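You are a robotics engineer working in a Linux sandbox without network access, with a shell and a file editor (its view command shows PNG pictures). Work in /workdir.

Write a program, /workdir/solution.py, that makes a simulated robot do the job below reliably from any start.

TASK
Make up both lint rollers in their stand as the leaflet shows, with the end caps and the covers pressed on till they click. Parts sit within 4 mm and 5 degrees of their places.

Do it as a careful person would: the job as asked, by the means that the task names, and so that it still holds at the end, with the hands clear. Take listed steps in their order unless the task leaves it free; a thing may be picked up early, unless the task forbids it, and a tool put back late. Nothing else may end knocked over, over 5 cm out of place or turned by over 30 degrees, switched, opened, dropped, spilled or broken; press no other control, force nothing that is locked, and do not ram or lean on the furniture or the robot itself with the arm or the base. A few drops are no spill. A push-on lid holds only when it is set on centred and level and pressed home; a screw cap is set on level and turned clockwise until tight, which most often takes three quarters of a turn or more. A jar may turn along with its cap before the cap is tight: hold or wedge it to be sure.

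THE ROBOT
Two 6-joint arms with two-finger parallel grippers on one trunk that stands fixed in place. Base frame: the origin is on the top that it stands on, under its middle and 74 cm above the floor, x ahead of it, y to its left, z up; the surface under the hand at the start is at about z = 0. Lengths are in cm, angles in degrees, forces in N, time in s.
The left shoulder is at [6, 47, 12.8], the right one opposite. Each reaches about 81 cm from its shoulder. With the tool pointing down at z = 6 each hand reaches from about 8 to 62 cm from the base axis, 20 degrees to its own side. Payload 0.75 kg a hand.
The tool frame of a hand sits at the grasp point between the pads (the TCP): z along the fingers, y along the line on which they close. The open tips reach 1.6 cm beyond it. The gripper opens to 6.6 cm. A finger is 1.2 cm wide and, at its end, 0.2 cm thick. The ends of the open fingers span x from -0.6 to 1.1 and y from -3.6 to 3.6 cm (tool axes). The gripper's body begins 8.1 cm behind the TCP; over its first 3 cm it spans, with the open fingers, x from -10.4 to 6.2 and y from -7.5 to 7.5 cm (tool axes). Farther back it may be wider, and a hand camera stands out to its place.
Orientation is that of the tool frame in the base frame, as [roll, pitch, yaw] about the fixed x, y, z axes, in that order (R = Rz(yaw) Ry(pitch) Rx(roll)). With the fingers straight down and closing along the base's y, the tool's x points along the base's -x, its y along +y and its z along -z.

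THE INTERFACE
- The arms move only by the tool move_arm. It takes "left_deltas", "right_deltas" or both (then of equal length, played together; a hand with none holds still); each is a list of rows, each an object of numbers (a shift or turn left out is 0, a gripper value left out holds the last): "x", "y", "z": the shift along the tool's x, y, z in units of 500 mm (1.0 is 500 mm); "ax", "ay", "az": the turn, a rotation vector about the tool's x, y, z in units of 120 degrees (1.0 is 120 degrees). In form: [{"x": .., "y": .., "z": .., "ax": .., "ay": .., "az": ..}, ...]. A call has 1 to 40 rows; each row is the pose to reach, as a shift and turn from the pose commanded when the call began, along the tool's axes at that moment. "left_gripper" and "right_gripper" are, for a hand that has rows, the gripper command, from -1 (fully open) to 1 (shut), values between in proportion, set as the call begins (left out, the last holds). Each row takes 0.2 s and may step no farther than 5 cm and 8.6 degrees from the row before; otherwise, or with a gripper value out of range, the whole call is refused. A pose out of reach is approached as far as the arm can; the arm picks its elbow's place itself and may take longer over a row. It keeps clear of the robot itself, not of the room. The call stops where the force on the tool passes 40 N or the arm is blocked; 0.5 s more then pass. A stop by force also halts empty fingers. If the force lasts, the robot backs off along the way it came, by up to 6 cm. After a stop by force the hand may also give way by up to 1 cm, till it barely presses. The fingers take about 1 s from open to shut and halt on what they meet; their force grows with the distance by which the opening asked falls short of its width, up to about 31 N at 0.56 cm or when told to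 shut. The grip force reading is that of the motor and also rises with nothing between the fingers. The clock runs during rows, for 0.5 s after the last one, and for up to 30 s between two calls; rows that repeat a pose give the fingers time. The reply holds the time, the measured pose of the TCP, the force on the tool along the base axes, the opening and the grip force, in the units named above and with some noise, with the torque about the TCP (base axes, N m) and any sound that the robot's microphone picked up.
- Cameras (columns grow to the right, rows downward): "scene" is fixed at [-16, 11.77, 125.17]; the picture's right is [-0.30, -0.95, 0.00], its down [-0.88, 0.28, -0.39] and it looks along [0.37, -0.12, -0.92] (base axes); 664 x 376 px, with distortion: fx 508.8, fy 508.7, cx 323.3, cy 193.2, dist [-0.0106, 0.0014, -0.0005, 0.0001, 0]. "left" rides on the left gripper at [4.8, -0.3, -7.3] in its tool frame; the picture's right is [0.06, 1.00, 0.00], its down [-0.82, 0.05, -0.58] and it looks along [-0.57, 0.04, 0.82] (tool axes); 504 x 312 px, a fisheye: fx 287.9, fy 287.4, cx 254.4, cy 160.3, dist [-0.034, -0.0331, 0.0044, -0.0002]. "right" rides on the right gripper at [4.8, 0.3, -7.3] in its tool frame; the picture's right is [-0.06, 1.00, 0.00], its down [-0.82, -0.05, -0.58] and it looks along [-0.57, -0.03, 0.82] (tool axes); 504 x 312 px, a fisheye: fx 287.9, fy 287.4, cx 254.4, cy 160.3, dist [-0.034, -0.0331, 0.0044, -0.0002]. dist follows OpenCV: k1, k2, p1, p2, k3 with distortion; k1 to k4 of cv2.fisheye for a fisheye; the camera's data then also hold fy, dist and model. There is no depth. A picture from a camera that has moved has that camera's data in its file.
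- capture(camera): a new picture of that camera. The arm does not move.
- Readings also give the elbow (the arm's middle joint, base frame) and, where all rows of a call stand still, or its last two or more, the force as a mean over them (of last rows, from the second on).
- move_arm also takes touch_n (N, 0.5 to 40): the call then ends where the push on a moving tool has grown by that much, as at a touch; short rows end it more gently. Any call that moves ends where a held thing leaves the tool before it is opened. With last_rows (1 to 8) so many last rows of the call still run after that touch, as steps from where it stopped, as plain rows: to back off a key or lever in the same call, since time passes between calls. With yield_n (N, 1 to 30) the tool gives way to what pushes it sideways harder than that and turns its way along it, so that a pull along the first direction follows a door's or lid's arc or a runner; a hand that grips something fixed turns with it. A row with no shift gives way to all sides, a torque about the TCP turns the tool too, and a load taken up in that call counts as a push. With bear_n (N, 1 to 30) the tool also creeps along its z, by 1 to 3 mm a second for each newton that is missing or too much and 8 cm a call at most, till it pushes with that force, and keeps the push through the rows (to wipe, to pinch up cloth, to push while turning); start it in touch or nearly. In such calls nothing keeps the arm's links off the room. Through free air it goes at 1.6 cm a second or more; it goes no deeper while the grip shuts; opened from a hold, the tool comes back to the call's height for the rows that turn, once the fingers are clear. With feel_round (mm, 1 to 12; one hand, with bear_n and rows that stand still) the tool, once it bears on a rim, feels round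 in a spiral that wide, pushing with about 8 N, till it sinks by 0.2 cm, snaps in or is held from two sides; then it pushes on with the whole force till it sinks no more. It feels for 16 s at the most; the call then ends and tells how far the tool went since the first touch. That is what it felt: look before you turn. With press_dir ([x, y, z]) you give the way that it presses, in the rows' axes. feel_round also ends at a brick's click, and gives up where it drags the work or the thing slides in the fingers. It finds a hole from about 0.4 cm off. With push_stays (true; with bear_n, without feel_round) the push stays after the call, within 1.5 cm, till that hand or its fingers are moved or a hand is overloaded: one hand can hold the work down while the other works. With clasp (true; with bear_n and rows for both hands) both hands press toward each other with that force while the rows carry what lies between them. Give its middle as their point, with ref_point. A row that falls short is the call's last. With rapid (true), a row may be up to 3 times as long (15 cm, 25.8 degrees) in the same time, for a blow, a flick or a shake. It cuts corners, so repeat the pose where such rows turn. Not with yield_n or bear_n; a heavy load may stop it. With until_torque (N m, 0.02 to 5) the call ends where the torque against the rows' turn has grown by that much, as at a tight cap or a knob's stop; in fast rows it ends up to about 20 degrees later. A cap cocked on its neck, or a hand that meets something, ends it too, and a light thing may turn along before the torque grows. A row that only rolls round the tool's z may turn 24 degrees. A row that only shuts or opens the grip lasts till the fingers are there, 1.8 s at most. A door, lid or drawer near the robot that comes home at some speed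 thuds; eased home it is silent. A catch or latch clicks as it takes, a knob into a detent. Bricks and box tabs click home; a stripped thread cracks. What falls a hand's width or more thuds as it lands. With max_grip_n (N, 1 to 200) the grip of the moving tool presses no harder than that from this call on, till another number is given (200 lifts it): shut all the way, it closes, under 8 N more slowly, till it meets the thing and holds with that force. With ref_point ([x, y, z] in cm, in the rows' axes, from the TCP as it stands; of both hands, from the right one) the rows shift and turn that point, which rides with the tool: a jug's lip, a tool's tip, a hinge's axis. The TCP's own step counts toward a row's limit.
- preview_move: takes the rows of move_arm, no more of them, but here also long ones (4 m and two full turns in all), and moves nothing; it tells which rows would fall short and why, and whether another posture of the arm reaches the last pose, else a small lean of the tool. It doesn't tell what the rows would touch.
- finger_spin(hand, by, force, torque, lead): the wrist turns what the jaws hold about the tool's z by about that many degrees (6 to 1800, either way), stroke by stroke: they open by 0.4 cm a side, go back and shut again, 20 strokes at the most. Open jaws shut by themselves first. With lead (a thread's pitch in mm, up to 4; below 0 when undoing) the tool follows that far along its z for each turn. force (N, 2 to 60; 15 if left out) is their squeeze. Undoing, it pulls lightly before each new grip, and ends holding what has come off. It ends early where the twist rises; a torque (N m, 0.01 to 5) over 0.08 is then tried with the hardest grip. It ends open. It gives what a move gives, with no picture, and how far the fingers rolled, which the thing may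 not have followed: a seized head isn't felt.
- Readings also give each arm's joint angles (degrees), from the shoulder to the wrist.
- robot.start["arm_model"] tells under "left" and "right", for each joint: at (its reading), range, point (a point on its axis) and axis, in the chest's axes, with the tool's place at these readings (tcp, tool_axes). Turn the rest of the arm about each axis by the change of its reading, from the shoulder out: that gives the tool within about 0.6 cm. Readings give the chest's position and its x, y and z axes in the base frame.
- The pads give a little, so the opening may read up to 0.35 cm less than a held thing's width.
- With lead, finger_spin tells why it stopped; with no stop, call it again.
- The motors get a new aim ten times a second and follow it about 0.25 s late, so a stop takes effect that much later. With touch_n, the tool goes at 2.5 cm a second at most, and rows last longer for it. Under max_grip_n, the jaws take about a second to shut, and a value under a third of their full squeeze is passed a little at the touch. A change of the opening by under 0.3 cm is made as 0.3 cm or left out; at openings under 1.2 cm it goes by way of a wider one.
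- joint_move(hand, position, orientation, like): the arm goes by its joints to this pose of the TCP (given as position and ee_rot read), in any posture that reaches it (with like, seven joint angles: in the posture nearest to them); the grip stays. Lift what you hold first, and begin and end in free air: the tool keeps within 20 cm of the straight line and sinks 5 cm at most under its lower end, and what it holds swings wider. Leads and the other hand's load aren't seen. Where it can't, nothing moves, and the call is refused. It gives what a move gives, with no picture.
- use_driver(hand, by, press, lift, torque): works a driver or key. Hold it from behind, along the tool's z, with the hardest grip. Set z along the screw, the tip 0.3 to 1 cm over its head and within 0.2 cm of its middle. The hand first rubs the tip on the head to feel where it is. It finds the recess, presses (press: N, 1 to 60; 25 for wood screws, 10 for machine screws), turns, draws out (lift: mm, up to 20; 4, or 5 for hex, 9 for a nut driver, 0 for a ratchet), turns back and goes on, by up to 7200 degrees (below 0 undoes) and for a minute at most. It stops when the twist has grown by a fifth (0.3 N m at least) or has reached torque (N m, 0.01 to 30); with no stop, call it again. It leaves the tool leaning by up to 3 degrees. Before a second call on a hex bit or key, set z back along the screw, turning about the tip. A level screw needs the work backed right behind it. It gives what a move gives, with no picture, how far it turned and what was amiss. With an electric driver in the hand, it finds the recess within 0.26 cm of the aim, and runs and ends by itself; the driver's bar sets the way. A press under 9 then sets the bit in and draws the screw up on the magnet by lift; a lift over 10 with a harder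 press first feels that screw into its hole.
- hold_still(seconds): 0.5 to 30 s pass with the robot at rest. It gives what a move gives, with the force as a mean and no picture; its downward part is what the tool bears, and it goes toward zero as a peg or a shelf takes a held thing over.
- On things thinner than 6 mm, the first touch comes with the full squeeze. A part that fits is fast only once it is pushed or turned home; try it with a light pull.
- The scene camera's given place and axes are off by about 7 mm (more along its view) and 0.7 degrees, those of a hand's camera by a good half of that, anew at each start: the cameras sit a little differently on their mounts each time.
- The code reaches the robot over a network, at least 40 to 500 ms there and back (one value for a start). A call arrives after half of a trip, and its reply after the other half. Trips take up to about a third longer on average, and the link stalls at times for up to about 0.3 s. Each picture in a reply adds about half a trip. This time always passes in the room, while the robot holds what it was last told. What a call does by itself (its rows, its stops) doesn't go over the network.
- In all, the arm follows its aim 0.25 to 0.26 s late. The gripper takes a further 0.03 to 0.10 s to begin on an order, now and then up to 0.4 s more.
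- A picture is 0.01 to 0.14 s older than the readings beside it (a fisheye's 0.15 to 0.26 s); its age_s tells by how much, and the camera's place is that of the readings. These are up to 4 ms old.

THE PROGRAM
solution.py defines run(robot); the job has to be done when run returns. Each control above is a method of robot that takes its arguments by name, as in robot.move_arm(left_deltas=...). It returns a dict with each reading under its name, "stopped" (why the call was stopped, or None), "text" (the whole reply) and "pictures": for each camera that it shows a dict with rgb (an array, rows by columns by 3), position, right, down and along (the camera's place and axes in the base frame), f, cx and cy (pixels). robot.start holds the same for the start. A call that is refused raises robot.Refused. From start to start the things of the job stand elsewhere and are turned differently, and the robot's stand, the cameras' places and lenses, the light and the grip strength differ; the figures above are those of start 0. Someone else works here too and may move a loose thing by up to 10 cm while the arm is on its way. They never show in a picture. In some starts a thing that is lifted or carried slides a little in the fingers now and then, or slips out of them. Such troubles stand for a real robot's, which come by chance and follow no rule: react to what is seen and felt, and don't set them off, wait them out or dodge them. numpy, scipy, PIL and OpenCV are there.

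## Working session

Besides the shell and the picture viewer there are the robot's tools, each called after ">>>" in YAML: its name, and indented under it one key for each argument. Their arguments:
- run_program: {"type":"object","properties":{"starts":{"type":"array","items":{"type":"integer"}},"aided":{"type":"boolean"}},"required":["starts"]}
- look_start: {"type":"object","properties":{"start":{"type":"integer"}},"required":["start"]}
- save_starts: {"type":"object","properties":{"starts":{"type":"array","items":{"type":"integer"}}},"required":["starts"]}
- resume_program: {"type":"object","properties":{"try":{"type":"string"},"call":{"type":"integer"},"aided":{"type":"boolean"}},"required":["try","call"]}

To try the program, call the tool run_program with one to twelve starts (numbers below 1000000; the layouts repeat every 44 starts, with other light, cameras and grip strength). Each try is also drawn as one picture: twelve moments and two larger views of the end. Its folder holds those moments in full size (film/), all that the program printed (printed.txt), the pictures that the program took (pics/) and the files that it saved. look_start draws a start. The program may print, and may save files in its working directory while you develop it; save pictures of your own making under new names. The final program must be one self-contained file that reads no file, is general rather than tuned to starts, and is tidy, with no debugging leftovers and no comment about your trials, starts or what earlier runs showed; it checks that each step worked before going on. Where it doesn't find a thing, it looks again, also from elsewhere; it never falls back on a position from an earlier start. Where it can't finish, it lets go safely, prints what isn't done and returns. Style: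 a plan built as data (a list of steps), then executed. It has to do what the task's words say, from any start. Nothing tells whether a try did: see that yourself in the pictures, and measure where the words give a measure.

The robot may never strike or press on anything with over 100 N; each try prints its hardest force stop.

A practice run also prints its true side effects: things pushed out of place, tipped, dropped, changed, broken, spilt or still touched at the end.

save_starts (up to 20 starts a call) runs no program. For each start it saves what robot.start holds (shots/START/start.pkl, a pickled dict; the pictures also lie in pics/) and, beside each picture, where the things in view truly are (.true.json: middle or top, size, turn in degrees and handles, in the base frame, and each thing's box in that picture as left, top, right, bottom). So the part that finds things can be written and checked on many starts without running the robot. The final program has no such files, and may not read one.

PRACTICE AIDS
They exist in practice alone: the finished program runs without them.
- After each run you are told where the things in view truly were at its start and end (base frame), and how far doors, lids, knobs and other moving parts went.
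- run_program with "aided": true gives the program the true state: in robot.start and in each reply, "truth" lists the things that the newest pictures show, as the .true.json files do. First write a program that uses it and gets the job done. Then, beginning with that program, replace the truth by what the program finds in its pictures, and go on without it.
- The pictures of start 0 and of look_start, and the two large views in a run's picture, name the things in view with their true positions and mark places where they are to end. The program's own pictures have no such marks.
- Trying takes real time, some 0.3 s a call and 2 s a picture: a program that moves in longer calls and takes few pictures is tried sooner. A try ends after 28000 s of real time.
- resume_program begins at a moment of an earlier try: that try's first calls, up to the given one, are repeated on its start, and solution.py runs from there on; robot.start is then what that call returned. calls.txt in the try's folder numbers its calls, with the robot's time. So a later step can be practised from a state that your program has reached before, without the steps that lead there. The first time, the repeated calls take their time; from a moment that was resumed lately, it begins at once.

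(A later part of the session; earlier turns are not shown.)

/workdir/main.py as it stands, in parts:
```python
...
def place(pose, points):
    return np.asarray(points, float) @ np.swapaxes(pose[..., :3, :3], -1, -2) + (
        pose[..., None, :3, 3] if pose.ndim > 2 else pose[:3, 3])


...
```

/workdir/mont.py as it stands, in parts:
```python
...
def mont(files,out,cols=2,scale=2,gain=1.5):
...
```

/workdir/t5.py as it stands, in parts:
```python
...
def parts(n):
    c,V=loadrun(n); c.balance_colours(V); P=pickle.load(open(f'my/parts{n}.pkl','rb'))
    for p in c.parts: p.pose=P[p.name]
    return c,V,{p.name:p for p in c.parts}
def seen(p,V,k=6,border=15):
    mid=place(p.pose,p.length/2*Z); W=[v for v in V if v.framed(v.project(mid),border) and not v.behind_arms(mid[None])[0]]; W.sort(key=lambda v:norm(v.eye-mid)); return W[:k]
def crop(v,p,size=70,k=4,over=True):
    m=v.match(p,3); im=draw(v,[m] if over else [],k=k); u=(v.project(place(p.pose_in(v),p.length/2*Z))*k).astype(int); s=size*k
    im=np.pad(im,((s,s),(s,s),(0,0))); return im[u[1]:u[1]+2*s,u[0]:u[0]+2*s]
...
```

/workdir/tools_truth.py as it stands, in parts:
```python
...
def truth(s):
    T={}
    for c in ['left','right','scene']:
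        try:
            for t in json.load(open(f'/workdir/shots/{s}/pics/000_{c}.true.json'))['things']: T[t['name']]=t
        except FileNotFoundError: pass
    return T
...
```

```bash
cd /workdir && cat src/b_things.py src/c_view.py
```

```text
# ---------------------------------------------------------------- the things

class Lathe:
    """A turned shape: (radius, height) pairs from the bottom up, perhaps with a bore."""

    def __init__(self, colour, profile, bore=0.0, at=(0, 0, 0), opaque=True):
        self.colour, self.bore, self.at, self.opaque = colour, bore, np.array(at, float), opaque
        self.profile = np.array(profile, float)
        cones = np.c_[self.profile[:-1], self.profile[1:]]
        self.cones = cones[cones[:, 3] > cones[:, 1]]
        corners = profile + ([(bore, profile[0][1]), (bore, profile[-1][1])] if bore else [])
        self.circles = np.vstack([ring(int(22 * r) + 8) * r + h * Z for r, h in corners])

    def crossed(self, eye, points):
        """Whether the line from the eye to each point passes through the shape."""
        eye, rays = eye - self.at, points - eye
        r0, h0, r1, h1 = self.cones.T
        rise = rays[:, 2:] + 1e-9
        ends = np.array([(h0 - eye[2]) / rise, (h1 - eye[2]) / rise])
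        first, last = np.maximum(ends.min(0), 0), np.minimum(ends.max(0), 1)
        slope = (r1 - r0) / (h1 - h0)
        radius, growth = r0 + slope * (eye[2] - h0), slope * rise
        square, mixed = (rays[:, :2] ** 2).sum(1)[:, None], (rays[:, :2] @ eye[:2])[:, None]
        t = np.array([first, last, np.clip((radius * growth - mixed) / (square - growth ** 2), first, last)])
        off_axis = np.sqrt(abs(eye[:2] @ eye[:2] + 2 * mixed * t + square * t * t))
        return ((last > first) & (off_axis < radius + growth * t).any(0) & (off_axis > self.bore).any(0)).any(1)

    def outline(self, eye):
        """Points of the silhouette, and the outward direction at each, square to the line of sight."""
        local = eye - self.at
        points, tangents = [self.circles], [np.cross(Z, self.circles)]
        for r0, h0, r1, h1 in self.cones:
            cosine = (r0 + (r1 - r0) / (h1 - h0) * (local[2] - h0)) / norm(local[:2])
            if abs(cosine) < 1 and h1 - h0 > 0.25:
                for angle in np.arctan2(local[1], local[0]) + np.array([1, -1]) * np.arccos(cosine):
                    a, b = place(about(2, angle), [[r0, 0, h0], [r1, 0, h1]])
                    points.append(np.linspace(a, b, int((h1 - h0) / 0.3) + 3)[1:-1])
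                    tangents.append(np.tile(b - a, (len(points[-1]), 1)))
        points = np.vstack(points) + self.at
        across = unit(np.cross(points - eye, np.vstack(tangents)))
        behind, ahead = (self.crossed(eye, eye + 9 * (points + step * across - eye)) for step in (-0.012, 0.012))
        edge = behind != ahead
        return points[edge], (across * np.where(behind, 1, -1)[:, None])[edge]

    def probes(self):
        """Points in the shape, and points just outside it."""
        low, high = self.profile[[0, -1], 1]
        heights = np.linspace(low, high, int((high - low) / 1.3) + 3)[1:-1]
        radii = np.interp(heights, self.profile[:, 1], self.profile[:, 0])[:, None, None]
        lifts, spokes = heights[:, None, None] * Z, ring(12 if self.bore else 6)
        inside = np.maximum(0.65 * radii, self.bore) * spokes + lifts
        outside = np.vstack([*((radii + 1.1) * spokes + lifts), 0.5 * spokes + (low - 1.2) * Z,
                             0.5 * spokes + (high + 1.2) * Z])
        return inside.reshape(-1, 3), outside


class Plate:
    """The rim of a level rectangle with round corners."""

    opaque = False

    def __init__(self, colour, half_x, half_y, height, corner, spacing):
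        self.colour = colour
        points, normals = [], []
        for quarter in range(4):
            a, b = np.array([half_x, half_y])[::(-1) ** quarter] - corner
            side = np.arange(-b + spacing / 2, b, spacing)
            arc = place(about(2, rad(np.arange(9, 90, 18))), [X])[:, 0][:5 * (corner > 0)]
            turn = about(2, quarter * np.pi / 2)
            points.append(place(turn, np.vstack([(a + corner) * X + side[:, None] * Y, [a, b, 0] + corner * arc])))
            normals.append(place(turn, np.vstack([np.tile(X, (len(side), 1)), arc])))
        self.points, self.normals = np.vstack(points) + height * Z, np.vstack(normals)

    def outline(self, eye):
        across = unit(np.cross(self.points - eye, np.cross(Z, self.normals)))
        return self.points, across * np.sign((across * self.normals).sum(1))[:, None]


@dataclass(eq=False)
class Thing:
    """Something that can be seen. While it is held, its pose is that in the holder's tool frame."""
    name: str
    shapes: list
    pose: np.ndarray = None
    holder: "Arm" = None

    def pose_in(self, view):
        return view.tools[self.holder] @ self.pose if self.holder else self.pose

    @property
    def world(self):
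        return self.holder.tool @ self.pose if self.holder else self.pose


BOARD_TOP, STAND_TOP, COLLAR_TOP, CRADLE_HEIGHT = 0.8, 1.9, 5.7, 4.2
BOARD_HALF = np.array([16, 36])
MAT_TONE = np.array([4.35, -0.03, 0.05])
STAND_ON_BOARD = np.array([-3, 0, 0])
SOCKETS = {"blue": np.array([0.6, 4.8, 0]), "pink": np.array([0.6, -4.83, 0])}


def make_scenery():
    def collar(colour, radius):
        return Lathe(colour, [(radius, 5.03), (radius, 5.6), (radius - 0.1, COLLAR_TOP)], at=SOCKETS[colour])

    return (Thing("board", [Plate("mat", 15.37, 35.32, BOARD_TOP, 0, 1.0)]),
            Thing("stand", [Plate("white", 5, 10, STAND_TOP, 2.82, 0.6), collar("blue", 2.07), collar("pink", 1.83)]))


@dataclass(eq=False)
class Part(Thing):
    """A part of a roller. Its z points up once it is in place, with the origin at its lower end."""
    kind: str = ""
    colour: str = ""
    stack: list = None
    fitted: bool = False

    def __post_init__(self):
        self.radius = max(radius for radius, _, _ in self.stack)
        self.length = self.stack[-1][2]

    def blocks(self):
        return [Block(self.world @ shift(Z * (low + high) / 2), (radius, radius, (high - low) / 2), True)
                for radius, low, high in self.stack]

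    def balls(self):
        balls = []
        for radius, low, high in self.stack:
            inset = min(0.7 * radius, (high - low) / 2)
            balls += [[0, 0, h, radius] for h in np.linspace(low + inset, high - inset, int((high - low) / radius) + 1)]
        return np.array(balls)

    def rests(self):
        """The poses in which it may rest, with its middle over the origin."""
        heights = {"handle": [CRADLE_HEIGHT - BOARD_TOP, self.radius]}.get(self.kind, [self.radius])
        yaws = rad(np.arange(0, 180 if self.kind in ("roll", "cap") else 360, 30 if self.kind == "cap" else 10))
        return [shift(0 * Z)] * (self.kind in ("roll", "cap")) + [
            shift(height * Z) @ about(2, yaw) @ about(1, np.pi / 2) @ shift(-self.length / 2 * Z)
            for height in heights for yaw in yaws]


FLANGE_TOP, BOSS_TOP, STUD_HEIGHT = 8.97, 9.6, 0.8


def make_roller(size, colour, grip, spindle, flange, roll_length):
    """The four parts of one roller, from the radii of its handle."""
    top, roll, cap, clear = BOSS_TOP + roll_length + 0.2, flange - 0.55, flange - 0.85, f"clear {colour}"
    handle = [(grip - 0.4, 0), (grip - 0.12, 0.2), (grip, 0.6), (grip, 4), (grip - 0.11, 5.3), (grip - 0.11, 7.2),
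              (grip, 7.95), (grip + 0.33, 8.55), (flange, 8.55), (flange, FLANGE_TOP), (flange - 0.4, FLANGE_TOP),
              (flange - 0.4, 9.45), (flange - 0.55, BOSS_TOP), (spindle, BOSS_TOP), (spindle, top - 0.2),
              (spindle - 0.15, top), (0.55, top), (0.55, top + STUD_HEIGHT - 0.1), (0.45, top + STUD_HEIGHT)]
    cover_length = roll_length + 3
    models = {
        "handle": ([Lathe(colour, handle)],
                   [(grip, 0, 8.2), (flange, 8.2, BOSS_TOP), (spindle, BOSS_TOP, top + STUD_HEIGHT)]),
        "roll": ([Lathe("paper", [(roll, 0), (roll, roll_length)])]
                 + [Lathe("core", [(spindle + 0.25, h), (spindle + 0.25, h + 0.02)], opaque=False)
                    for h in (-0.02, roll_length)], [(roll, 0, roll_length)]),
        "cap": ([Lathe(colour, [(cap, 0), (cap, 1.4), (cap - 0.2, 1.6)])], [(cap, 0, 1.6)]),
        "cover": ([Lathe(colour, [(flange, 0), (flange, 0.9)], bore=flange - 0.15),
                   Lathe(clear, [(flange - 0.05, 0.9), (flange - 0.05, cover_length)], opaque=False)],
                  [(flange, 0, cover_length)])}
    return [Part(f"{size} {kind}", shapes, kind=kind, colour=colour, stack=stack)
            for kind, (shapes, stack) in models.items()]


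# ---------------------------------------------------------------- pictures

def camera_pose(picture):
    pose = shift(picture["position"])
    pose[:3, :3] = Rotation.from_matrix(np.transpose([picture[k] for k in ("right", "down", "along")])).as_matrix()
    return pose


def tones(rgb):
    """Logarithms of brightness, of red over green and of blue over green."""
    r, g, b = np.moveaxis(np.log(np.maximum(rgb, 0) + 6), -1, 0)
    return np.array([(r + g + b) / 3, r - g, b - g])


def likeness(colour, tone):
    """How much a tone looks like a colour; across an edge of that colour it drops by up to 1."""
    light, red, blue = tone
    return {"mat": lambda: 2 * blue - 0.4 * light,
            "white": lambda: light,
            "blue": lambda: ramp(-red, 0.18, 0.55),
            "pink": lambda: ramp(red, 0.25, 0.65) * ramp(blue, -0.1, 0.08),
            "clear blue": lambda: -5 * np.clip(red, -0.35, 0.2),
            "clear pink": lambda: 4 * np.clip(red, -0.2, 0.45),
            "core": lambda: ramp(light, 4.9, 3.5),
            "paper": lambda: ramp(light, 4.0, 5.0) * ramp(np.hypot(red, blue), 0.17, 0.08)}[colour]()


def contrast(colour, inside, outside):
    if colour == "paper":
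        light, red, blue = inside - outside
        return np.minimum(2 * np.sqrt(light ** 2 + 6 * red ** 2 + 6 * blue ** 2), 1.2) * ramp(
            likeness(colour, inside), 0, 0.1)
    return likeness(colour, inside) - likeness(colour, outside)


@dataclass
class Match:
    """Outline points of a thing, each with the plane through the camera in which its edge was seen."""
    view: "View"
    thing: Thing
    points: np.ndarray
    planes: np.ndarray
    expected: int

    def errors(self):
        seen = place(inv(self.view.pose) @ self.thing.pose_in(self.view), self.points)
        return self.view.focal[0] * (unit(seen) * self.planes).sum(1)


class View:
    """A picture, with the camera's pose and the state of both arms when it was taken."""

    def __init__(self, picture, arm=None):
        self.arm, self.pose = arm, camera_pose(picture)
        self.rgb = picture["rgb"].astype(np.float32)
        self.focal = np.array([picture["f"], picture.get("fy", picture["f"])])
        self.centre = np.array([picture["cx"], picture["cy"]])
        self.fisheye = np.r_[np.flip(picture["dist"]), 1] if picture.get("model") == "fisheye" else None
        if arm:
            self.rgb /= arm.colour_cast.astype(np.float32)
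            self.states = {each: (each.joints, each.reading, each.opening) for each in arm.cell.arms}
            self.locate()

    def locate(self):
        self.tools = {arm: arm.true_tool(joints, reading) for arm, (joints, reading, _) in self.states.items()}
        self.pose = self.tools[self.arm] @ self.arm.camera_mount

    @property
    def eye(self):
        return self.pose[:3, 3]

    def project(self, points):
        seen = place(inv(self.pose), points)
        if self.fisheye is None:
            return seen[..., :2] / seen[..., 2:] * self.focal + self.centre
        off_axis = norm(seen[..., :2], axis=-1, keepdims=True) + 1e-9
        angle = np.arctan2(off_axis, seen[..., 2:])
        angle *= np.polyval(self.fisheye, np.minimum(angle ** 2, 1.5))
        return seen[..., :2] * angle / off_axis * self.focal + self.centre

    def framed(self, pixels, border=4):
        return ((pixels > border) & (pixels < np.array(self.rgb.shape[1::-1]) - 1 - border)).all(-1)

    def colours(self, pixels):
        return cv2.remap(self.rgb, pixels.astype(np.float32), None, cv2.INTER_CUBIC,
                         borderMode=cv2.BORDER_REPLICATE)

    def behind_arms(self, points):
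        """Whether a finger or the other arm is in the way of each point."""
        rays, hidden = points - self.eye, np.zeros(len(points), bool)
        for arm, (joints, _, opening) in self.states.items():
            eye, local = place(inv(self.tools[arm]), self.eye), rays @ self.tools[arm][:3, :3]
            for side in (1, -1):
                faces = ConvexHull(finger_corners(opening, side)).equations
                rate = local @ faces[:, :3].T
                cuts = (0.12 - faces[:, 3] - faces[:, :3] @ eye) / rate
                hidden |= np.where(rate < 0, cuts, 0).max(1) < np.where(rate > 0, cuts, 1).min(1)
            if arm is not self.arm:
                hidden |= through_balls(self.eye, points, arm.balls(joints, HAND_BALLS))
        return hidden

    def outline(self, thing, shape):
        """The part of a shape's silhouette that nothing known hides or blends with."""
        pose = thing.pose_in(self)
        points, across = shape.outline(place(inv(pose), self.eye))
        world = place(pose, points + 0.1 * across)
        shown = self.framed(self.project(world)) & ~self.behind_arms(world)
        for other in self.arm.cell.things():
            local = inv(other.pose_in(self))
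            for body in other.shapes:
                if body.opaque and body is not shape and shown.any():
                    depth = 9 if body.colour == shape.colour else 0.985
                    ends = self.eye + depth * (world[shown] - self.eye)
                    shown[shown] = ~body.crossed(place(local, self.eye), place(local, ends))
        return points[shown], across[shown]

    def match(self, thing, reach):
        """Looks for the thing's edges within so many pixels of where they are expected."""
        pose, found, expected = thing.pose_in(self), [np.zeros((0, 6))], 0
        to_camera = inv(self.pose) @ pose
        for shape in thing.shapes:
            points, across = self.outline(thing, shape)
            if len(points):
                pixels = self.project(place(pose, points))
                outward = (self.project(place(pose, points + 0.01 * across)) - pixels) / 0.01
                offset, clear = self.edges(pixels, unit(outward), reach, shape.colour)
                seen, planes = place(to_camera, points), across @ to_camera[:3, :3].T
                planes -= seen * (offset / norm(outward, axis=1) / (seen ** 2).sum(1))[:, None]
                found.append(np.c_[points, unit(planes)][clear])
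                expected += len(points)
        return Match(self, thing, *np.hsplit(np.vstack(found), 2), expected)

    def edges(self, pixels, outward, reach, colour):
        """Along each outward line: where the colour ends, and whether it clearly does."""
        steps = np.arange(-np.ceil(reach) - 4, np.ceil(reach) + 4.1, 0.5)
        lines = pixels[:, None] + steps[:, None] * outward[:, None]
        along = outward[:, None, ::-1] * [-1, 1]
        rgb = sum(self.colours(lines + k * along) for k in (-1, 0, 1)) / 3
        tone, row = tones(rgb), np.arange(len(pixels))[:, None]
        drop = contrast(colour, tone[..., 5:-11], tone[..., 11:-5])
        best = np.argmax(drop * (1 - 0.3 * (steps[8:-8] / reach) ** 2), 1)[:, None]
        at, window = best + 8, np.arange(-3, 4)
        slope = -np.gradient((rgb * unit(rgb[row, at - 4] - rgb[row, at + 4])).sum(-1), axis=1)
        at = at + window[np.argmax(slope[row, at + window], 1), None] + window
        weights = np.maximum(slope[row, at] - 0.4 * slope[row, at].max(1, keepdims=True), 0) + 1e-9
        return (weights * steps[at]).sum(1) / weights.sum(1), drop[row, best][:, 0] > 0.3

    def best_overlay(self, things, moves):
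        """Of these small moves of the whole scene, the one that lays the things' outlines on their edges."""
        tone, score = tones(cv2.GaussianBlur(self.rgb, (0, 0), 1.5)), 0
        for thing in things:
            for shape in thing.shapes:
                points, across = shape.outline(place(inv(thing.pose), self.eye))
                if isinstance(shape, Lathe):
                    points, across = points[::3], across[::3]
                image = likeness(shape.colour, tone).astype(np.float32)
                pixels = [self.project(place(moves @ thing.pose, points + depth * across))
                          for depth in ((-0.3, 1.0) if isinstance(shape, Lathe) else (-0.9, 0.9))]
                inside, outside = (cv2.remap(image, p.astype(np.float32), None, cv2.INTER_LINEAR) for p in pixels)
                drop = np.clip(inside - outside, -0.3, 0.7) * (self.framed(pixels[0]) & self.framed(pixels[1]))
                score = score + drop.mean(1) * (2 if shape.colour == "mat" else 1)
        return moves[np.argmax(score)]


def through_balls(eyes, points, balls):
    """Whether the line from an eye to a point passes through any of the balls."""
    rays, offsets = (points - eyes)[..., None, :], balls[:, :3] - eyes[..., None, :]
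    nearest = np.clip((rays * offsets).sum(-1) / (rays * rays).sum(-1), 0, 1)
    return (norm(offsets - nearest[..., None] * rays, axis=-1) < balls[:, 3]).any(-1)


def adjust(assign, sizes, matches, scale, start=None):
    """Finds the values, each of about its given size, that best explain the matches when assigned."""
    weights = [2 / np.sqrt(1 + match.expected / 15) for match in matches]

    def misfit(values):
        assign(values * sizes)
        errors = np.concatenate([match.errors() for match in matches])
        tamed = np.sign(errors) * scale * np.sqrt(np.log1p((errors / scale) ** 2))
        return np.r_[tamed * np.repeat(weights, [len(match.points) for match in matches]), values]

    first = np.zeros(len(sizes)) if start is None else start / sizes
    values = least_squares(misfit, first, diff_step=None, ftol=1e-3, max_nfev=15).x * sizes
    assign(values)
    return values


def agreement(matches):
    """The share of the expected outline that was seen within a pixel of its place."""
    return sum((abs(match.errors()) < 1).sum() for match in matches) / (20 + sum(m.expected for m in matches))


def fit(thing, views, doubt):
    """Corrects a pose that may be so many cm off by the thing's edges. Tells how well they then agree."""
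    start, values = thing.pose, None
    if isinstance(thing, Part):
        middle, free = shift(thing.length / 2 * Z), [0, 1, 2, 3, 4]
        sizes = doubt * np.r_[1, 1, 1, [min(0.25, 1.5 / thing.length)] * 2]
    else:
        middle, free, sizes = np.eye(4), [0, 1, 2, 5], doubt * np.r_[1, 1, 0.3, 0.1]

    def assign(numbers):
        thing.pose = start @ middle @ twist(numbers @ np.eye(6)[free]) @ inv(middle)

    for reach in doubt * np.array([1, 0.6, 0.3, 0.1]):
        scales = [view.focal[0] / norm((thing.pose_in(view) @ middle)[:3, 3] - view.eye) for view in views]
        matches = [view.match(thing, np.clip(reach * scale, 2.5, 25)) for view, scale in zip(views, scales)]
        values = adjust(assign, sizes, matches, max(0.6, reach * np.median(scales) / 4), values)
    return agreement(matches)


class Haze:
    """The space over the table in small cubes, each with the colours that the views show there."""

    STEP, LEVELS, RIM = 0.5, 25, 24
    COLOURS = ("blue", "pink", "clear blue", "clear pink", "paper", "core")

    def __init__(self, cell, views, low, high):
        self.ground = np.stack(np.meshgrid(*map(np.arange, low, high, [self.STEP] * 2), 0.0, indexing="ij"),
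                               -1)[:, :, 0]
        self.ground[..., 2] = cell.support(self.ground)
        self.points = points = self.ground + np.arange(self.LEVELS)[:, None, None, None] * self.STEP * Z
        coarse = points[::3, ::3, ::3]
        total, count = np.zeros(points.shape[:3] + (len(self.COLOURS),), np.float32), np.zeros(points.shape[:3])
        for view in views:
            tone, pixels = tones(cv2.GaussianBlur(view.rgb, (0, 0), 0.8)), view.project(points)
            hidden = view.behind_arms(coarse.reshape(-1, 3)).reshape(coarse.shape[:3])
            hidden = np.kron(hidden, np.ones((3, 3, 3), bool))[tuple(map(slice, count.shape))]
            shown = view.framed(pixels) & ~hidden
            columns, rows = np.rint(pixels[shown]).astype(int).T
            total[shown] += np.stack([likeness(colour, tone) for colour in self.COLOURS], -1)[rows, columns]
            count += shown
        padding = [(0, 0), (self.RIM, self.RIM), (self.RIM, self.RIM)]
        self.shares = {colour: np.pad(total[..., i] / (count + 0.3).astype(np.float32), padding, "edge")
                       for i, colour in enumerate(self.COLOURS)}
        self.shares["taken"] = np.zeros_like(self.shares["core"])
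        self.seen = count[3] >= 2

    def mean_at(self, colour, offsets):
        """For every spot on the ground, the mean share of a colour at these offsets from it."""
        cubes = np.rint(offsets / self.STEP).astype(int) + [self.RIM, self.RIM, 0]
        cubes, (rows, columns) = cubes[(cubes[:, 2] >= 0) & (cubes[:, 2] < self.LEVELS)], self.seen.shape
        return sum(self.shares[colour][k, i:i + rows, j:j + columns] for i, j, k in cubes) / max(len(cubes), 1)

    def claim(self, blocks):
        """Marks the cubes that something known fills."""
        inner = self.shares["taken"][:, self.RIM:-self.RIM, self.RIM:-self.RIM]
        for block in blocks:
            inner[block.distance(self.points) < 0.3] = 1

    def guesses(self, part):
        """The likeliest resting poses of a part: the best few upright ones and the best few lying ones."""
        rests, scores = np.array(part.rests()), []
        for rest in rests:
            probes = [(shape.colour, *(place(rest, points) for points in shape.probes())) for shape in part.shapes]
            scores.append(sum(self.mean_at(colour, inside) - self.mean_at(colour, outside)
                              - 3 * self.mean_at("taken", inside) for colour, inside, outside in probes))
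        scores, axes = np.where(self.seen, scores, 0), rests[:, :3, 2]
        for family, count in ((axes[:, 2] > 0.5, 3), (axes[:, 2] < 0.5, 5 if part.kind == "cover" else 3)):
            for _ in range(count):
                k, i, j = np.unravel_index(np.argmax(scores * family[:, None, None]), scores.shape)
                if family[k] and scores[k, i, j] > 0.15:
                    yield shift(self.ground[i, j]) @ rests[k], scores[k, i, j]
                    near = norm(self.ground - self.ground[i, j], axis=-1) < 2.5
                    scores[(axes @ axes[k] > 0.85)[:, None, None] & near] = 0
```

```bash
cd /workdir && cat src/d_arm.py src/e_cell.py
```

```text
# ---------------------------------------------------------------- one arm

class Arm:
    """An arm, its readings and what is known of their errors."""

    # Expected size of the errors: six joint offsets, the shoulder's pose, the camera's mount.
    ERROR_SIZES = np.r_[rad([1.5, 1, 1, 3, 3, 3]), [0.5] * 3, rad([0.3, 0.3, 0.01]), [0.5] * 3, rad([0.5] * 3)]

    def __init__(self, cell, side, start):
        self.cell, self.side = cell, side
        self.signs = np.array([-1, 1, 1, -1, 1, -1] if side == "left" else [1] * 6)
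        self.shoulder = shift(SHOULDERS[side])
        self.errors = np.zeros(len(self.ERROR_SIZES))
        self.colour_cast = np.ones(3)
        self.load = None
        self.update(start, stopped=True)
        self.mount = inv(self.reading) @ camera_pose(start["pictures"][side])

    def update(self, reply, stopped):
        self.joints = rad(np.delete(reply[f"{self.side}_joint angles"], 2)) * self.signs
        self.opening = reply[f"{self.side}_width"]
        self.force = np.array(reply[f"{self.side}_ft_force"])
        self.reading = shift(reply[f"{self.side}_position"])
        self.reading[:3, :3] = Rotation.from_euler("xyz", reply[f"{self.side}_ee_rot"], degrees=True).as_matrix()
        if stopped:
            self.command = self.reading

    # ---- where it truly is

    def true_links(self, joints):
        base = self.shoulder @ twist(self.errors[6:12])
        return [base @ link for link in links(joints + self.errors[:6])]

    def true_tool(self, joints, reading):
        return self.true_links(joints)[2] @ inv(self.shoulder @ links(joints)[2]) @ reading

    @property
    def tool(self):
        return self.true_tool(self.joints, self.reading)

    @property
    def camera_mount(self):
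        return twist(self.errors[12:]) @ self.mount

    def solve(self, tool):
        """Joint readings that truly give tool pose(s), for both bends of the wrist."""
        joints = postures(inv(self.shoulder @ twist(self.errors[6:12])) @ tool) - self.errors[:6]
        within = ((joints > JOINT_RANGE[0]) & (joints < JOINT_RANGE[1])).all(-1, keepdims=True)
        return np.where(within, joints, np.nan)

    def reading_for(self, tool, near):
        """What the arm reads when its tool is truly at this pose."""
        both = postures(inv(self.shoulder @ twist(self.errors[6:12])) @ tool) - self.errors[:6]
        if np.isnan(both).any():
            raise Trouble("a pose is out of reach")
        return self.shoulder @ links(both[np.argmax(np.cos(both - near).sum(1))])[2]

    # ---- what it would touch

    def balls(self, joints, on_tool):
        """The balls that ride on the tool, then those round the forearm and the upper arm."""
        upper, fore, tool = self.true_links(joints)
        return np.concatenate([placed_balls(tool, on_tool), placed_balls(fore, FOREARM_BALLS),
                               placed_balls(upper, UPPER_BALLS)], -2)

    def hand_balls(self):
        load = [placed_balls(self.load.pose, self.load.balls())] if self.load else []
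        return np.vstack([finger_balls(self.opening), HAND_BALLS] + load)

    def room(self, joints):
        """Least free space round the arm and its load in each of these postures."""
        on_tool, other = self.hand_balls(), self.cell.other(self)
        balls = self.balls(joints, on_tool)
        far_from_wrist = np.flatnonzero(norm(on_tool[:, :3] + HAND * Z, axis=1) > 10)
        return np.min([self.cell.free_space(balls).min(-1),
                       ball_gaps(balls, other.balls(other.joints, other.hand_balls())).min(-1) - 1,
                       ball_gaps(balls[:, far_from_wrist], balls[:, len(on_tool):]).min(-1) + 2.5], 0)

    def way_to(self, goal, margin=3.0):
        """Postures that lead to the goal clear of everything (two trees grown toward each other)."""
        ends = np.array([self.joints, goal])
        end_room = self.room(ends) - 0.15

        def length(a, b):
            return norm((a - b) * JOINT_LEVERS, axis=-1)

        def free_part(a, b):
            steps = np.linspace(a, b, int(length(a, b) / 1.5) + 2)
            needed = np.minimum(margin, (end_room + 0.2 * length(steps[:, None], ends)).min(1))
            blocked = np.flatnonzero(self.room(steps) < needed)
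            return steps[max(blocked[0] - 2, 0)] if len(blocked) else b

        if free_part(ends[0], goal) is goal:
            return [goal]
        trees = [[[ends[0]]], [[goal]]]
        for attempt in range(600):
            spread = 0.35 + attempt / 300
            target = ends[0] + self.cell.random.random() * (goal - ends[0])
            target = np.clip(target + self.cell.random.normal(0, spread, 6), *JOINT_RANGE)
            joined = []
            for tree in trees[::(-1) ** attempt]:
                branch = tree[np.argmin(length(np.array([way[-1] for way in tree]), target))]
                reached = free_part(branch[-1], target)
                tree.append(branch + [reached])
                joined.append(reached is target)
                target = reached
            if joined[1]:
                way = trees[0][-1] + trees[1][-1][-2::-1]
                break
        else:
            raise Trouble("no free way for the arm")
        way = list(np.vstack([np.linspace(a, b, 4) for a, b in zip(way, way[1:])]))
        stops, at = [], 0
        while at < len(way) - 1:
            at = next((i for i in range(len(way) - 1, at, -1) if free_part(way[at], way[i]) is way[i]), at + 1)
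            stops.append(way[at])
        return stops

    # ---- moving

    def travel(self, goal):
        """Goes to a posture through free air."""
        start = self.joints
        for stop in self.way_to(goal):
            for joints in np.linspace(start, stop, int(deg(abs(stop - start).max()) / 70) + 2)[1:]:
                self.swing(joints)
            start = stop

    def swing(self, joints):
        pose = self.shoulder @ links(joints)[2]
        sag = 0.018 * norm((pose - self.shoulder)[:2, 3])
        pose = shift(sag * Z) @ pose
        try:
            reply = self.cell.call("joint_move", self, hand=self.side, position=pose[:3, 3].tolist(),
                                   orientation=Rotation.from_matrix(pose[:3, :3]).as_euler("xyz", True).tolist(),
                                   like=np.insert(deg(joints * self.signs), 2, 0).tolist())
            if not reply["stopped"]:
                self.command = pose
        except self.cell.robot.Refused:
            steps = np.linspace(self.joints, joints, int(norm((joints - self.joints) * JOINT_LEVERS) / 1.5) + 3)
            reply = self.play(shift(sag * Z) @ self.shoulder @ links(steps[1:])[2])
        if reply["stopped"]:
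            raise Trouble(f"the {self.side} arm was stopped: {reply['stopped']}")

    def play(self, poses, **options):
        """Commands these poses one after the other."""
        for first in range(0, len(poses), 40):
            batch = poses[first:first + 40]
            rows = [untwist(inv(self.command) @ pose) / np.repeat([50, rad(120)], 3) for pose in batch]
            rows = [dict(zip(("x", "y", "z", "ax", "ay", "az"), row.tolist())) for row in rows]
            reply = self.cell.call("move_arm", self, **{f"{self.side}_deltas": rows}, **options)
            if reply["stopped"]:
                break
            self.command = batch[-1]
        return reply

    def slide(self, six, speed=6.0, **options):
        """Shifts and turns the tool in a straight line from where it is, at so many cm a second."""
        tool = self.tool
        count = max(2, int(np.ceil(max(norm(six[:3]), 20 * norm(six[3:])) / (0.2 * speed))))
        start = self.reading_for(tool, self.joints)
        return self.play([moved(self.command, gap(start, self.reading_for(moved(tool, six * part), self.joints)))
                          for part in np.arange(1, count + 1) / count], **options)

    def reach(self, goal, within=0.15, height=0.25, tries=5, speed=6.0):
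        """Goes straight to a tool pose and takes up the lag of the joints. Tells whether it is there."""
        for attempt in range(tries + 1):
            six = gap(self.tool, goal)
            if norm(six[:2]) < within and abs(six[2]) < height and norm(six[3:]) < within / 10:
                return True
            if attempt < tries and self.slide(six, speed)["stopped"]:
                raise Trouble(f"the {self.side} hand met something")
        return False

    def grip(self, opening, force=200):
        value = float(np.clip(1 - 2 * opening / FULL_OPENING, -1, 1))
        self.play([self.command], max_grip_n=force, **{f"{self.side}_gripper": value})

    def look(self):
        self.cell.call("hold_still", None, seconds=0.5)
        return View(self.cell.robot.capture(camera=self.side)["pictures"][self.side], self)

    def facing(self, target, azimuth, elevation, roll, distance):
        """Tool pose(s) from which the camera sees the target just beyond the fingertips."""
        sight = shift(target) @ aimed(azimuth, elevation, roll) @ shift(-np.multiply.outer(distance, Z))
        return sight @ about(1, rad(25)) @ shift(-self.mount[:3, 3])


# ---------------------------------------------------------------- the workplace

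class Cell:
    """The robot and all that it knows of its workplace."""

    def __init__(self, robot):
        self.robot = robot
        self.random = np.random.default_rng(0)
        self.arms = [Arm(self, side, robot.start) for side in SHOULDERS]
        self.board, self.stand = make_scenery()
        self.parts = (make_roller("small", "pink", 0.95, 1.0, 2.15, 8)
                      + make_roller("large", "blue", 1.2, 1.32, 2.65, 10))

    def other(self, arm):
        return self.arms[arm is self.arms[0]]

    def things(self):
        return [thing for thing in [self.stand] + self.parts if thing.pose is not None]

    def call(self, control, mover, **arguments):
        reply = getattr(self.robot, control)(**arguments)
        for arm in self.arms:
            arm.update(reply, arm is mover and reply["stopped"])
        return reply

    def free_space(self, balls):
        return np.min([block.distance(balls[..., :3]) for block in self.blocks], 0) - balls[..., 3]

    def find_board(self, view):
        """Lays board and stand where the scene picture shows them."""
        self.board.pose = shift([30, 0, 0])
        for span, step, turn in ((16, 1.0, 0), (1.5, 0.5, 4)):
            self.stand.pose = self.board.pose @ shift(STAND_ON_BOARD)
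            slides = np.arange(-span, span + 0.1, step)
            moves = np.array([moved(self.board.pose, [x, y, 0, 0, 0, rad(yaw)]) for x, y, yaw in
                              itertools.product(slides, slides, range(-turn, turn + 1))]) @ inv(self.board.pose)
            self.board.pose = view.best_overlay([self.board, self.stand], moves) @ self.board.pose
        self.stand.pose = self.board.pose @ shift(STAND_ON_BOARD)

    def register(self, view):
        """Matches board and stand in a picture whose camera pose may be some degrees off."""
        scenery, angles = [self.board, self.stand], rad(np.arange(-11, 11.1, 1))
        turns = about(0, angles)[:, None, None] @ about(1, angles)[:, None] @ about(2, rad([-5, 0, 5]))
        start = view.best_overlay(scenery, view.pose @ turns.reshape(-1, 4, 4) @ inv(view.pose))
        start, values = inv(start) @ view.pose, None
        view.pose = start
        for reach in (14, 10, 6, 4, 3):
            matches = [view.match(thing, reach) for thing in scenery]
            values = adjust(lambda six: setattr(view, "pose", start @ twist(six)),
                            np.repeat([1.5, 0.1], 3), matches, max(reach / 5, 0.5), values)
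        return matches

    def calibrate(self, matches):
        """Finds the errors of both arms, and the poses of board and stand, from all the matches."""
        views, values = {match.view for match in matches}, None
        board, count = self.board.pose, len(Arm.ERROR_SIZES)

        def assign(numbers):
            self.arms[0].errors, self.arms[1].errors, on_table, on_board = np.split(
                numbers, [count, 2 * count, 2 * count + 3])
            self.board.pose = board @ twist(np.insert(on_table, [2] * 3, 0))
            self.stand.pose = self.board.pose @ shift(STAND_ON_BOARD) @ twist(np.insert(on_board, [2] * 3, 0))
            for view in views:
                view.locate()

        sizes = np.r_[Arm.ERROR_SIZES, Arm.ERROR_SIZES, 3, 3, 0.05, 0.1, 0.1, 0.005]
        for scale in (20, 3, 1):
            values = adjust(assign, sizes, matches, scale, values)
        matches = [match.view.match(match.thing, 3) for match in matches]
        adjust(assign, sizes, matches, 1, values)
        return matches

    def support(self, points):
        """Height of the board, or of the table, under each point."""
        return BOARD_TOP * (abs(place(inv(self.board.pose), points)[..., :2]) < BOARD_HALF).all(-1)

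    def balance_colours(self, views):
        """Takes each camera's colour cast out of its pictures, by the colour of the mat."""
        spots = place(self.board.pose, list(itertools.product(range(-14, 15, 2), range(-34, 35, 2), [BOARD_TOP])))
        for arm in self.arms:
            own = [view for view in views if view.arm is arm]
            mat = np.vstack([view.colours(view.project(spots)[None])[0][
                view.framed(view.project(spots)) & ~view.behind_arms(spots)] for view in own])
            light, red, blue = np.median(tones(mat), axis=1) - MAT_TONE
            arm.colour_cast = np.exp(light + np.array([red, 0, blue]) - (red + blue) / 3)
            for view in own:
                view.rgb /= arm.colour_cast.astype(np.float32)
```

```bash
cd /workdir && cat solution.py; echo ------; cat fake.py; echo ------; cat t2.py; echo -----; cat t4.py; echo -----; cat t5.py; echo; echo ----; cat mont.py; ls runs my | head -80
```

```text
import sys,pickle,warnings; sys.path.insert(0,'/workdir'); warnings.simplefilter('ignore')
from main import *
SURVEY=[(-60,80,135,24),(-30,80,90,24),(30,35,90,42),(0,65,-45,32),(0,35,0,32),(60,35,-90,42),(30,50,-135,32),(60,65,180,32)]
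def run(robot):
    log=[]; c=Cell(robot); T={t['name']:t for t in robot.start['truth']}
    B=np.array(T['lint roller board']['centre'])*[1,1,0]; S=B+[-3,0,3]
    c.blocks=[Block(shift([30,0,0]),(60,90,12)),Block(shift(B+[19.9,0,0])@about(1,rad(20))@shift([5,0,14]),(5,24,14.5)),Block(shift([0,0,0]),(6,6,150),True)]
    def go(a,tools,tag):
        Q=a.solve(tools); Q=np.swapaxes(Q,0,1).reshape(-1,6) if Q.ndim>2 else Q; Q=Q[~np.isnan(Q[:,0])]; Q=Q[abs(Q[:,3])<rad(135)]
        Q=Q[a.room(Q)>3] if len(Q) else Q
        if not len(Q): print('skip',a.side,tag); return False
        a.travel(Q[0]); return True
    def park(a): go(a,shift([32,SHOULDERS[a.side][1]*.97,32])@aimed(0,90),'park')
    def snap(a,tag):
        v=a.look(); log.append(dict(side=a.side,tag=tag,pic=v.picture,states=v.states))
    try:
        park(c.arms['left']); park(c.arms['right']); log.append(dict(side='scene',pic=robot.capture(camera='scene')['pictures']['scene']))
        for side,s in (('right',1),('left',-1)):
            a=c.arms[side]; az=deg(np.arctan2(*(S-SHOULDERS[side])[1::-1]))
            for w in SURVEY:
                if go(a,a.facing(S,az+s*w[0],w[1],s*w[2],w[3]*np.array([1,1.2,.85,1.4])),w): snap(a,'survey')
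            for p in ([[14,-28,3],[38,-32,3],[40,-8,3]] if s>0 else [[40,10,3],[27,B[1]+22,3]]):
                az=deg(np.arctan2(*(np.array(p)-SHOULDERS[side])[1::-1]))
                for d,el,ro in ((-50,65,0),(50,65,0)):
                    if go(a,a.facing(p,az+d,np.array([el,el+10,el+20]),ro,36.),p): snap(a,'over')
            park(a)
    finally:
        pickle.dump(dict(log=log,start=robot.start),open('log.pkl','wb'))
------
import warnings; warnings.simplefilter('ignore')
from main import *
from tools_truth import *
import time,sys,os
from mont import mont
np.set_printoptions(precision=2,suppress=True,linewidth=200)
class Fake:
    Refused=RuntimeError
    def __init__(s,n): s.start=start(n) if isinstance(n,int) else n
RUNS={int(d.split('start')[1]):d for d in sorted(glob.glob('runs/009*')+glob.glob('runs/010*')) if os.path.exists(d+'/log.pkl')}
def mkview(c,e):
    for a in c.arms: a.joints,a.reading,a.opening=e['states'][a.side]
    v=View(e['pic'],[a for a in c.arms if a.side==e['side']][0]); v.tag=e['tag']; return v
def draw(v,matches=(),things=(),k=2):
    im=cv2.resize(np.clip(v.rgb*1.3,0,255).astype(np.uint8)[...,::-1],None,fx=k,fy=k,interpolation=cv2.INTER_CUBIC)
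    def dot(u,col): cv2.circle(im,(int((u[0]+.5)*k),int((u[1]+.5)*k)),1,col,-1)
    for t in list(things)+[m.thing for m in matches if m.view is v]:
        for s in t.shapes:
            for u in v.project(place(t.pose_in(v),v.outline(t,s)[0])): dot(u,(0,255,255))
    for m in matches:
        if m.view is v:
            for u,e in zip(v.project(place(m.thing.pose_in(v),m.points)),m.errors()): dot(u,(0,255,0) if abs(e)<1 else (0,0,255))
    return im
NAMES={'handle':'roller handle','roll':'sticky roll','cap':'end cap','cover':'roller cover'}
def loadrun(n):
    L=pickle.load(open(RUNS[n]+'/log.pkl','rb')); c=Cell(Fake(L['start'])); e,c.board.pose,c.stand.pose=pickle.load(open(f'my/cal{n}.pkl','rb'))
    for a,x in zip(c.arms,e): a.errors=x
    V=[mkview(c,e) for e in L['log'][1:]]; T=truth(n); W=c.board.pose@shift(-np.array(T['lint roller board']['centre'])*[1,1,0])
    for p in c.parts: p.t=T[p.name.split()[0]+' '+NAMES[p.kind]]; p.c=place(W,p.t['centre'])
    return c,V
def sample(v,P):
    u=v.project(P); ok=v.framed(u)&~v.behind_arms(P); return v.colours(u[None])[0][ok]
------
from fake import *
for n in map(int,sys.argv[1:]) if sys.argv[1:] else RUNS:
    L=pickle.load(open(RUNS[n]+'/log.pkl','rb')); c=Cell(Fake(L['start'])); c.find_board(View(L['log'][0]['pic'])); t=time.time(); M=[]; q=[]
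    for e in L['log'][1:]:
        if e['tag']=='survey':
            m=c.register(mkview(c,e)); q.append(agreement(m)); M+=m
    t1=time.time(); M=c.calibrate(M)
    print(n,'%.1f %.1f'%(t1-t,time.time()-t1),np.array(q)); print('          ',np.array([agreement(M[i:i+2]) for i in range(0,len(M),2)]),'med %.2f'%np.median(abs(np.concatenate([m.errors() for m in M]))))
    B=np.array(truth(n)['lint roller board']['centre']); print('   board',(c.board.pose[:3,3]-B)[:2],deg(untwist(c.board.pose)[5]).round(2),'stand',untwist(inv(c.board.pose)@c.stand.pose)[[0,1,5]],[np.r_[deg(a.errors[:6]),a.errors[12:15]].round(1) for a in c.arms])
    pickle.dump(([a.errors for a in c.arms],c.board.pose,c.stand.pose),open(f'my/cal{n}.pkl','wb'))
mont([draw(m.view,M) for m in M[::4]][:6],'my/a.png',2,1,1)
-----
from fake import *
for n in map(int,sys.argv[1:]) if sys.argv[1:] else RUNS:
    c,V=loadrun(n); c.balance_colours(V); t=time.time(); H=Haze(c,V,(0,-54),(c.board.pose[0,3]+21,46)); print('start',n,'haze %.1f'%(time.time()-t))
    H.claim([Block(c.stand.pose,(5,10,6))])
    for kind in ('handle','cover','roll','cap'):
      for p in [p for p in c.parts[::-1] if p.kind==kind]:
        t=time.time(); R=[]
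        for pose,sc in H.guesses(p):
            p.pose=pose; mid=place(pose,p.length/2*Z)
            W=[v for v in V if v.framed(v.project(mid),15) and not v.behind_arms(mid[None])[0]]; W.sort(key=lambda v:norm(v.eye-mid)); W=W[:6]
            q=fit(p,W,.8) if W else 0; R.append((q,sc,p.pose,len(W)))
        q,sc,p.pose,k=max(R,key=lambda r:r[0]+.3*r[1]); H.claim(p.blocks()); err=place(p.pose,p.length/2*Z)-p.c
        if norm(err)>.3 or kind in('cover','roll') or q<.65: print('  %-13s'%p.name,' '.join('%.2f/%.2f'%r[:2] for r in R),k,'err',err,'BAD' if norm(err)>.3 else '')
    pickle.dump({p.name:p.pose for p in c.parts},open(f'my/parts{n}.pkl','wb'))
-----
from fake import *
import prof
class Cw:
    def __init__(s,v): s.v=v; s.p=v.eye
    def proj(s,P): return s.v.project(P)
    def at(s,u): return s.v.colours(u)
def parts(n):
    c,V=loadrun(n); c.balance_colours(V); P=pickle.load(open(f'my/parts{n}.pkl','rb'))
    for p in c.parts: p.pose=P[p.name]
    return c,V,{p.name:p for p in c.parts}
def seen(p,V,k=6,border=15):
    mid=place(p.pose,p.length/2*Z); W=[v for v in V if v.framed(v.project(mid),border) and not v.behind_arms(mid[None])[0]]; W.sort(key=lambda v:norm(v.eye-mid)); return W[:k]
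def crop(v,p,size=70,k=4,over=True):
    m=v.match(p,3); im=draw(v,[m] if over else [],k=k); u=(v.project(place(p.pose_in(v),p.length/2*Z))*k).astype(int); s=size*k
    im=np.pad(im,((s,s),(s,s),(0,0))); return im[u[1]:u[1]+2*s,u[0]:u[0]+2*s]
if __name__=='__main__':
    ims=[]
    for n,name in ((22,'large cover'),(39,'large cover'),(22,'small cover')):
        c,V,P=parts(n); ims+=[crop(v,P[name],66,3) for v in seen(P[name],V,5)]
    mont(ims,'my/a.png',5,1,1.1)

----
import sys,cv2,numpy as np,glob
def mont(files,out,cols=2,scale=2,gain=1.5):
    ims=[]
    for f in files:
        a=cv2.imread(f) if isinstance(f,str) else f
        a=cv2.resize(a,None,fx=scale,fy=scale,interpolation=cv2.INTER_CUBIC)
        a=np.clip(a.astype(float)*gain,0,255).astype(np.uint8)
        if isinstance(f,str): cv2.putText(a,f.split('/')[-1],(5,18),0,0.6,(0,255,255),1)
        ims.append(a)
    H=max(a.shape[0] for a in ims); W=max(a.shape[1] for a in ims)
    ims=[np.pad(a,((0,H-a.shape[0]),(0,W-a.shape[1]),(0,0))) for a in ims]
    while len(ims)%cols: ims.append(np.zeros_like(ims[0]))
    cv2.imwrite(out,np.vstack([np.hstack(ims[i:i+cols]) for i in range(0,len(ims),cols)]))
if __name__=='__main__':
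    mont(sys.argv[4:],sys.argv[1],int(sys.argv[2]),float(sys.argv[3]))
my:
a.png
b.png
cal11.pkl
cal12.pkl
cal15.pkl
cal22.pkl
cal24.pkl
cal35.pkl
cal39.pkl
cal40.pkl
cal43.pkl
cal8.pkl
l.png
large.png
m0.png
parts11.pkl
parts12.pkl
parts15.pkl
parts22.pkl
parts24.pkl
parts35.pkl
parts39.pkl
parts40.pkl
parts43.pkl
parts8.pkl
small.png

runs:
004_start0
005_start2
006_start2
006_start5
006_start8
007_start2
008_start2
009_start11
010_start12
010_start15
010_start18
010_start22
010_start24
010_start35
010_start39
010_start40
010_start43
010_start8
```

View /workdir/start0/pics/000_scene.png

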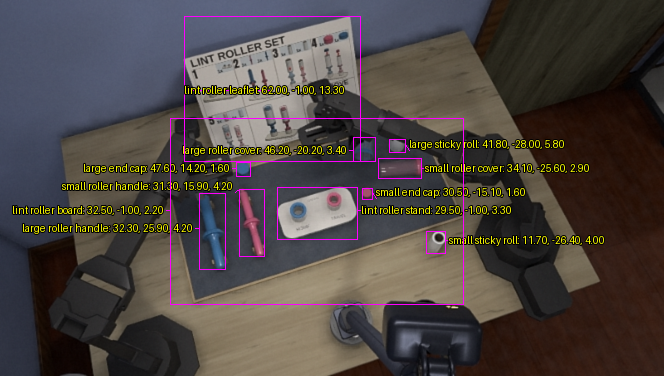

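```bash
cd /workdir && cat tools_truth.py && python3 -c "
from tools_truth import *
import json
T=truth(0)
for k,v in T.items(): print(k,{a:b for a,b in v.items() if a not in ('name','box')})
"; ls runs/010_start22 runs/010_start22/pics | head -50
```

```text
import json,pickle,numpy as np,glob
def truth(s):
    T={}
    for c in ['left','right','scene']:
        try:
            for t in json.load(open(f'/workdir/shots/{s}/pics/000_{c}.true.json'))['things']: T[t['name']]=t
        except FileNotFoundError: pass
    return T
def start(s): return pickle.load(open(f'/workdir/shots/{s}/start.pkl','rb'))
large roller handle {'centre': [32.3, 25.9, 4.2], 'size': [5.3, 5.3, 20.6], 'yaw': -90.0, 'tilt': 90, 'foot_top_z': [1.4, 7.0]}
large sticky roll {'centre': [41.8, -28.0, 5.8], 'size': [4.2, 4.2, 10.0], 'yaw': -64.0, 'tilt': 0, 'foot_top_z': [0.8, 10.8]}
small roller handle {'centre': [31.3, 15.9, 4.2], 'size': [4.3, 4.3, 18.6], 'yaw': -90.0, 'tilt': 90, 'foot_top_z': [1.9, 6.5]}
small sticky roll {'centre': [11.7, -26.4, 4.0], 'size': [3.2, 3.2, 8.0], 'yaw': 137.0, 'tilt': 0, 'foot_top_z': [0.0, 8.0]}
large end cap {'centre': [47.6, 14.2, 1.6], 'size': [3.6, 3.6, 1.6], 'yaw': -178.0, 'tilt': 0, 'foot_top_z': [0.8, 2.4]}
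large roller cover {'centre': [46.2, -20.2, 3.4], 'size': [5.3, 5.3, 13.0], 'yaw': -165.0, 'tilt': 90, 'foot_top_z': [0.8, 6.1]}
small end cap {'centre': [30.5, -15.1, 1.6], 'size': [2.6, 2.6, 1.6], 'yaw': 9.0, 'tilt': 0, 'foot_top_z': [0.8, 2.4]}
small roller cover {'centre': [34.1, -25.6, 2.9], 'size': [4.3, 4.3, 11.0], 'yaw': 168.0, 'tilt': 90, 'foot_top_z': [0.8, 5.1]}
lint roller stand {'centre': [29.5, -1.0, 3.3], 'size': [20.0, 10.0, 4.9], 'yaw': -90.0, 'tilt': 0, 'foot_top_z': [0.8, 5.7]}
lint roller board {'centre': [32.5, -1.0, 2.2], 'size': [72.0, 32.0, 4.4], 'yaw': -90.0, 'tilt': 0, 'foot_top_z': [0.0, 4.4]}
lint roller leaflet {'centre': [62.0, -1.0, 13.3], 'size': [42.0, 19.3, 26.5], 'yaw': -90.0, 'tilt': 0, 'foot_top_z': [0.0, 26.5]}
runs/010_start22:
calls.txt
film
film.png
log.pkl
pics
printed.txt
solution.py

runs/010_start22/pics:
000_left.json
000_left.png
000_right.json
000_right.png
000_scene.json
000_scene.png
003_scene.json
003_scene.png
009_right.json
009_right.png
017_right.json
017_right.png
022_right.json
022_right.png
027_right.json
027_right.png
030_right.json
030_right.png
036_right.json
036_right.png
040_right.json
040_right.png
043_right.json
043_right.png
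048_right.json
048_right.png
054_right.json
054_right.png
060_right.json
060_right.png
065_right.json
065_right.png
070_right.json
070_right.png
075_right.json
075_right.png
083_left.json
083_left.png
091_left.json
091_left.png
```

```bash
cd /workdir && cat > t6.py <<'E'
from t5 import *
ims=[]
for n,name in ((22,'large cover'),(39,'large cover'),(15,'large cover'),(22,'small cover')):
    c,V,P=parts(n); print(n,name,place(P[name].pose,P[name].length/2*Z)-P[name].c); ims+=[crop(v,P[name],66,3,False) for v in seen(P[name],V,4)]
mont(ims,'my/a.png',4,1,1.2)
E
python3 t6.py
```

```text
22 large cover [-0.004 -0.052 -0.029]
39 large cover [-0.084 -0.102 -0.106]
15 large cover [-0.029 -0.027  0.072]
22 small cover [-0.049 -0.073 -0.052]
```

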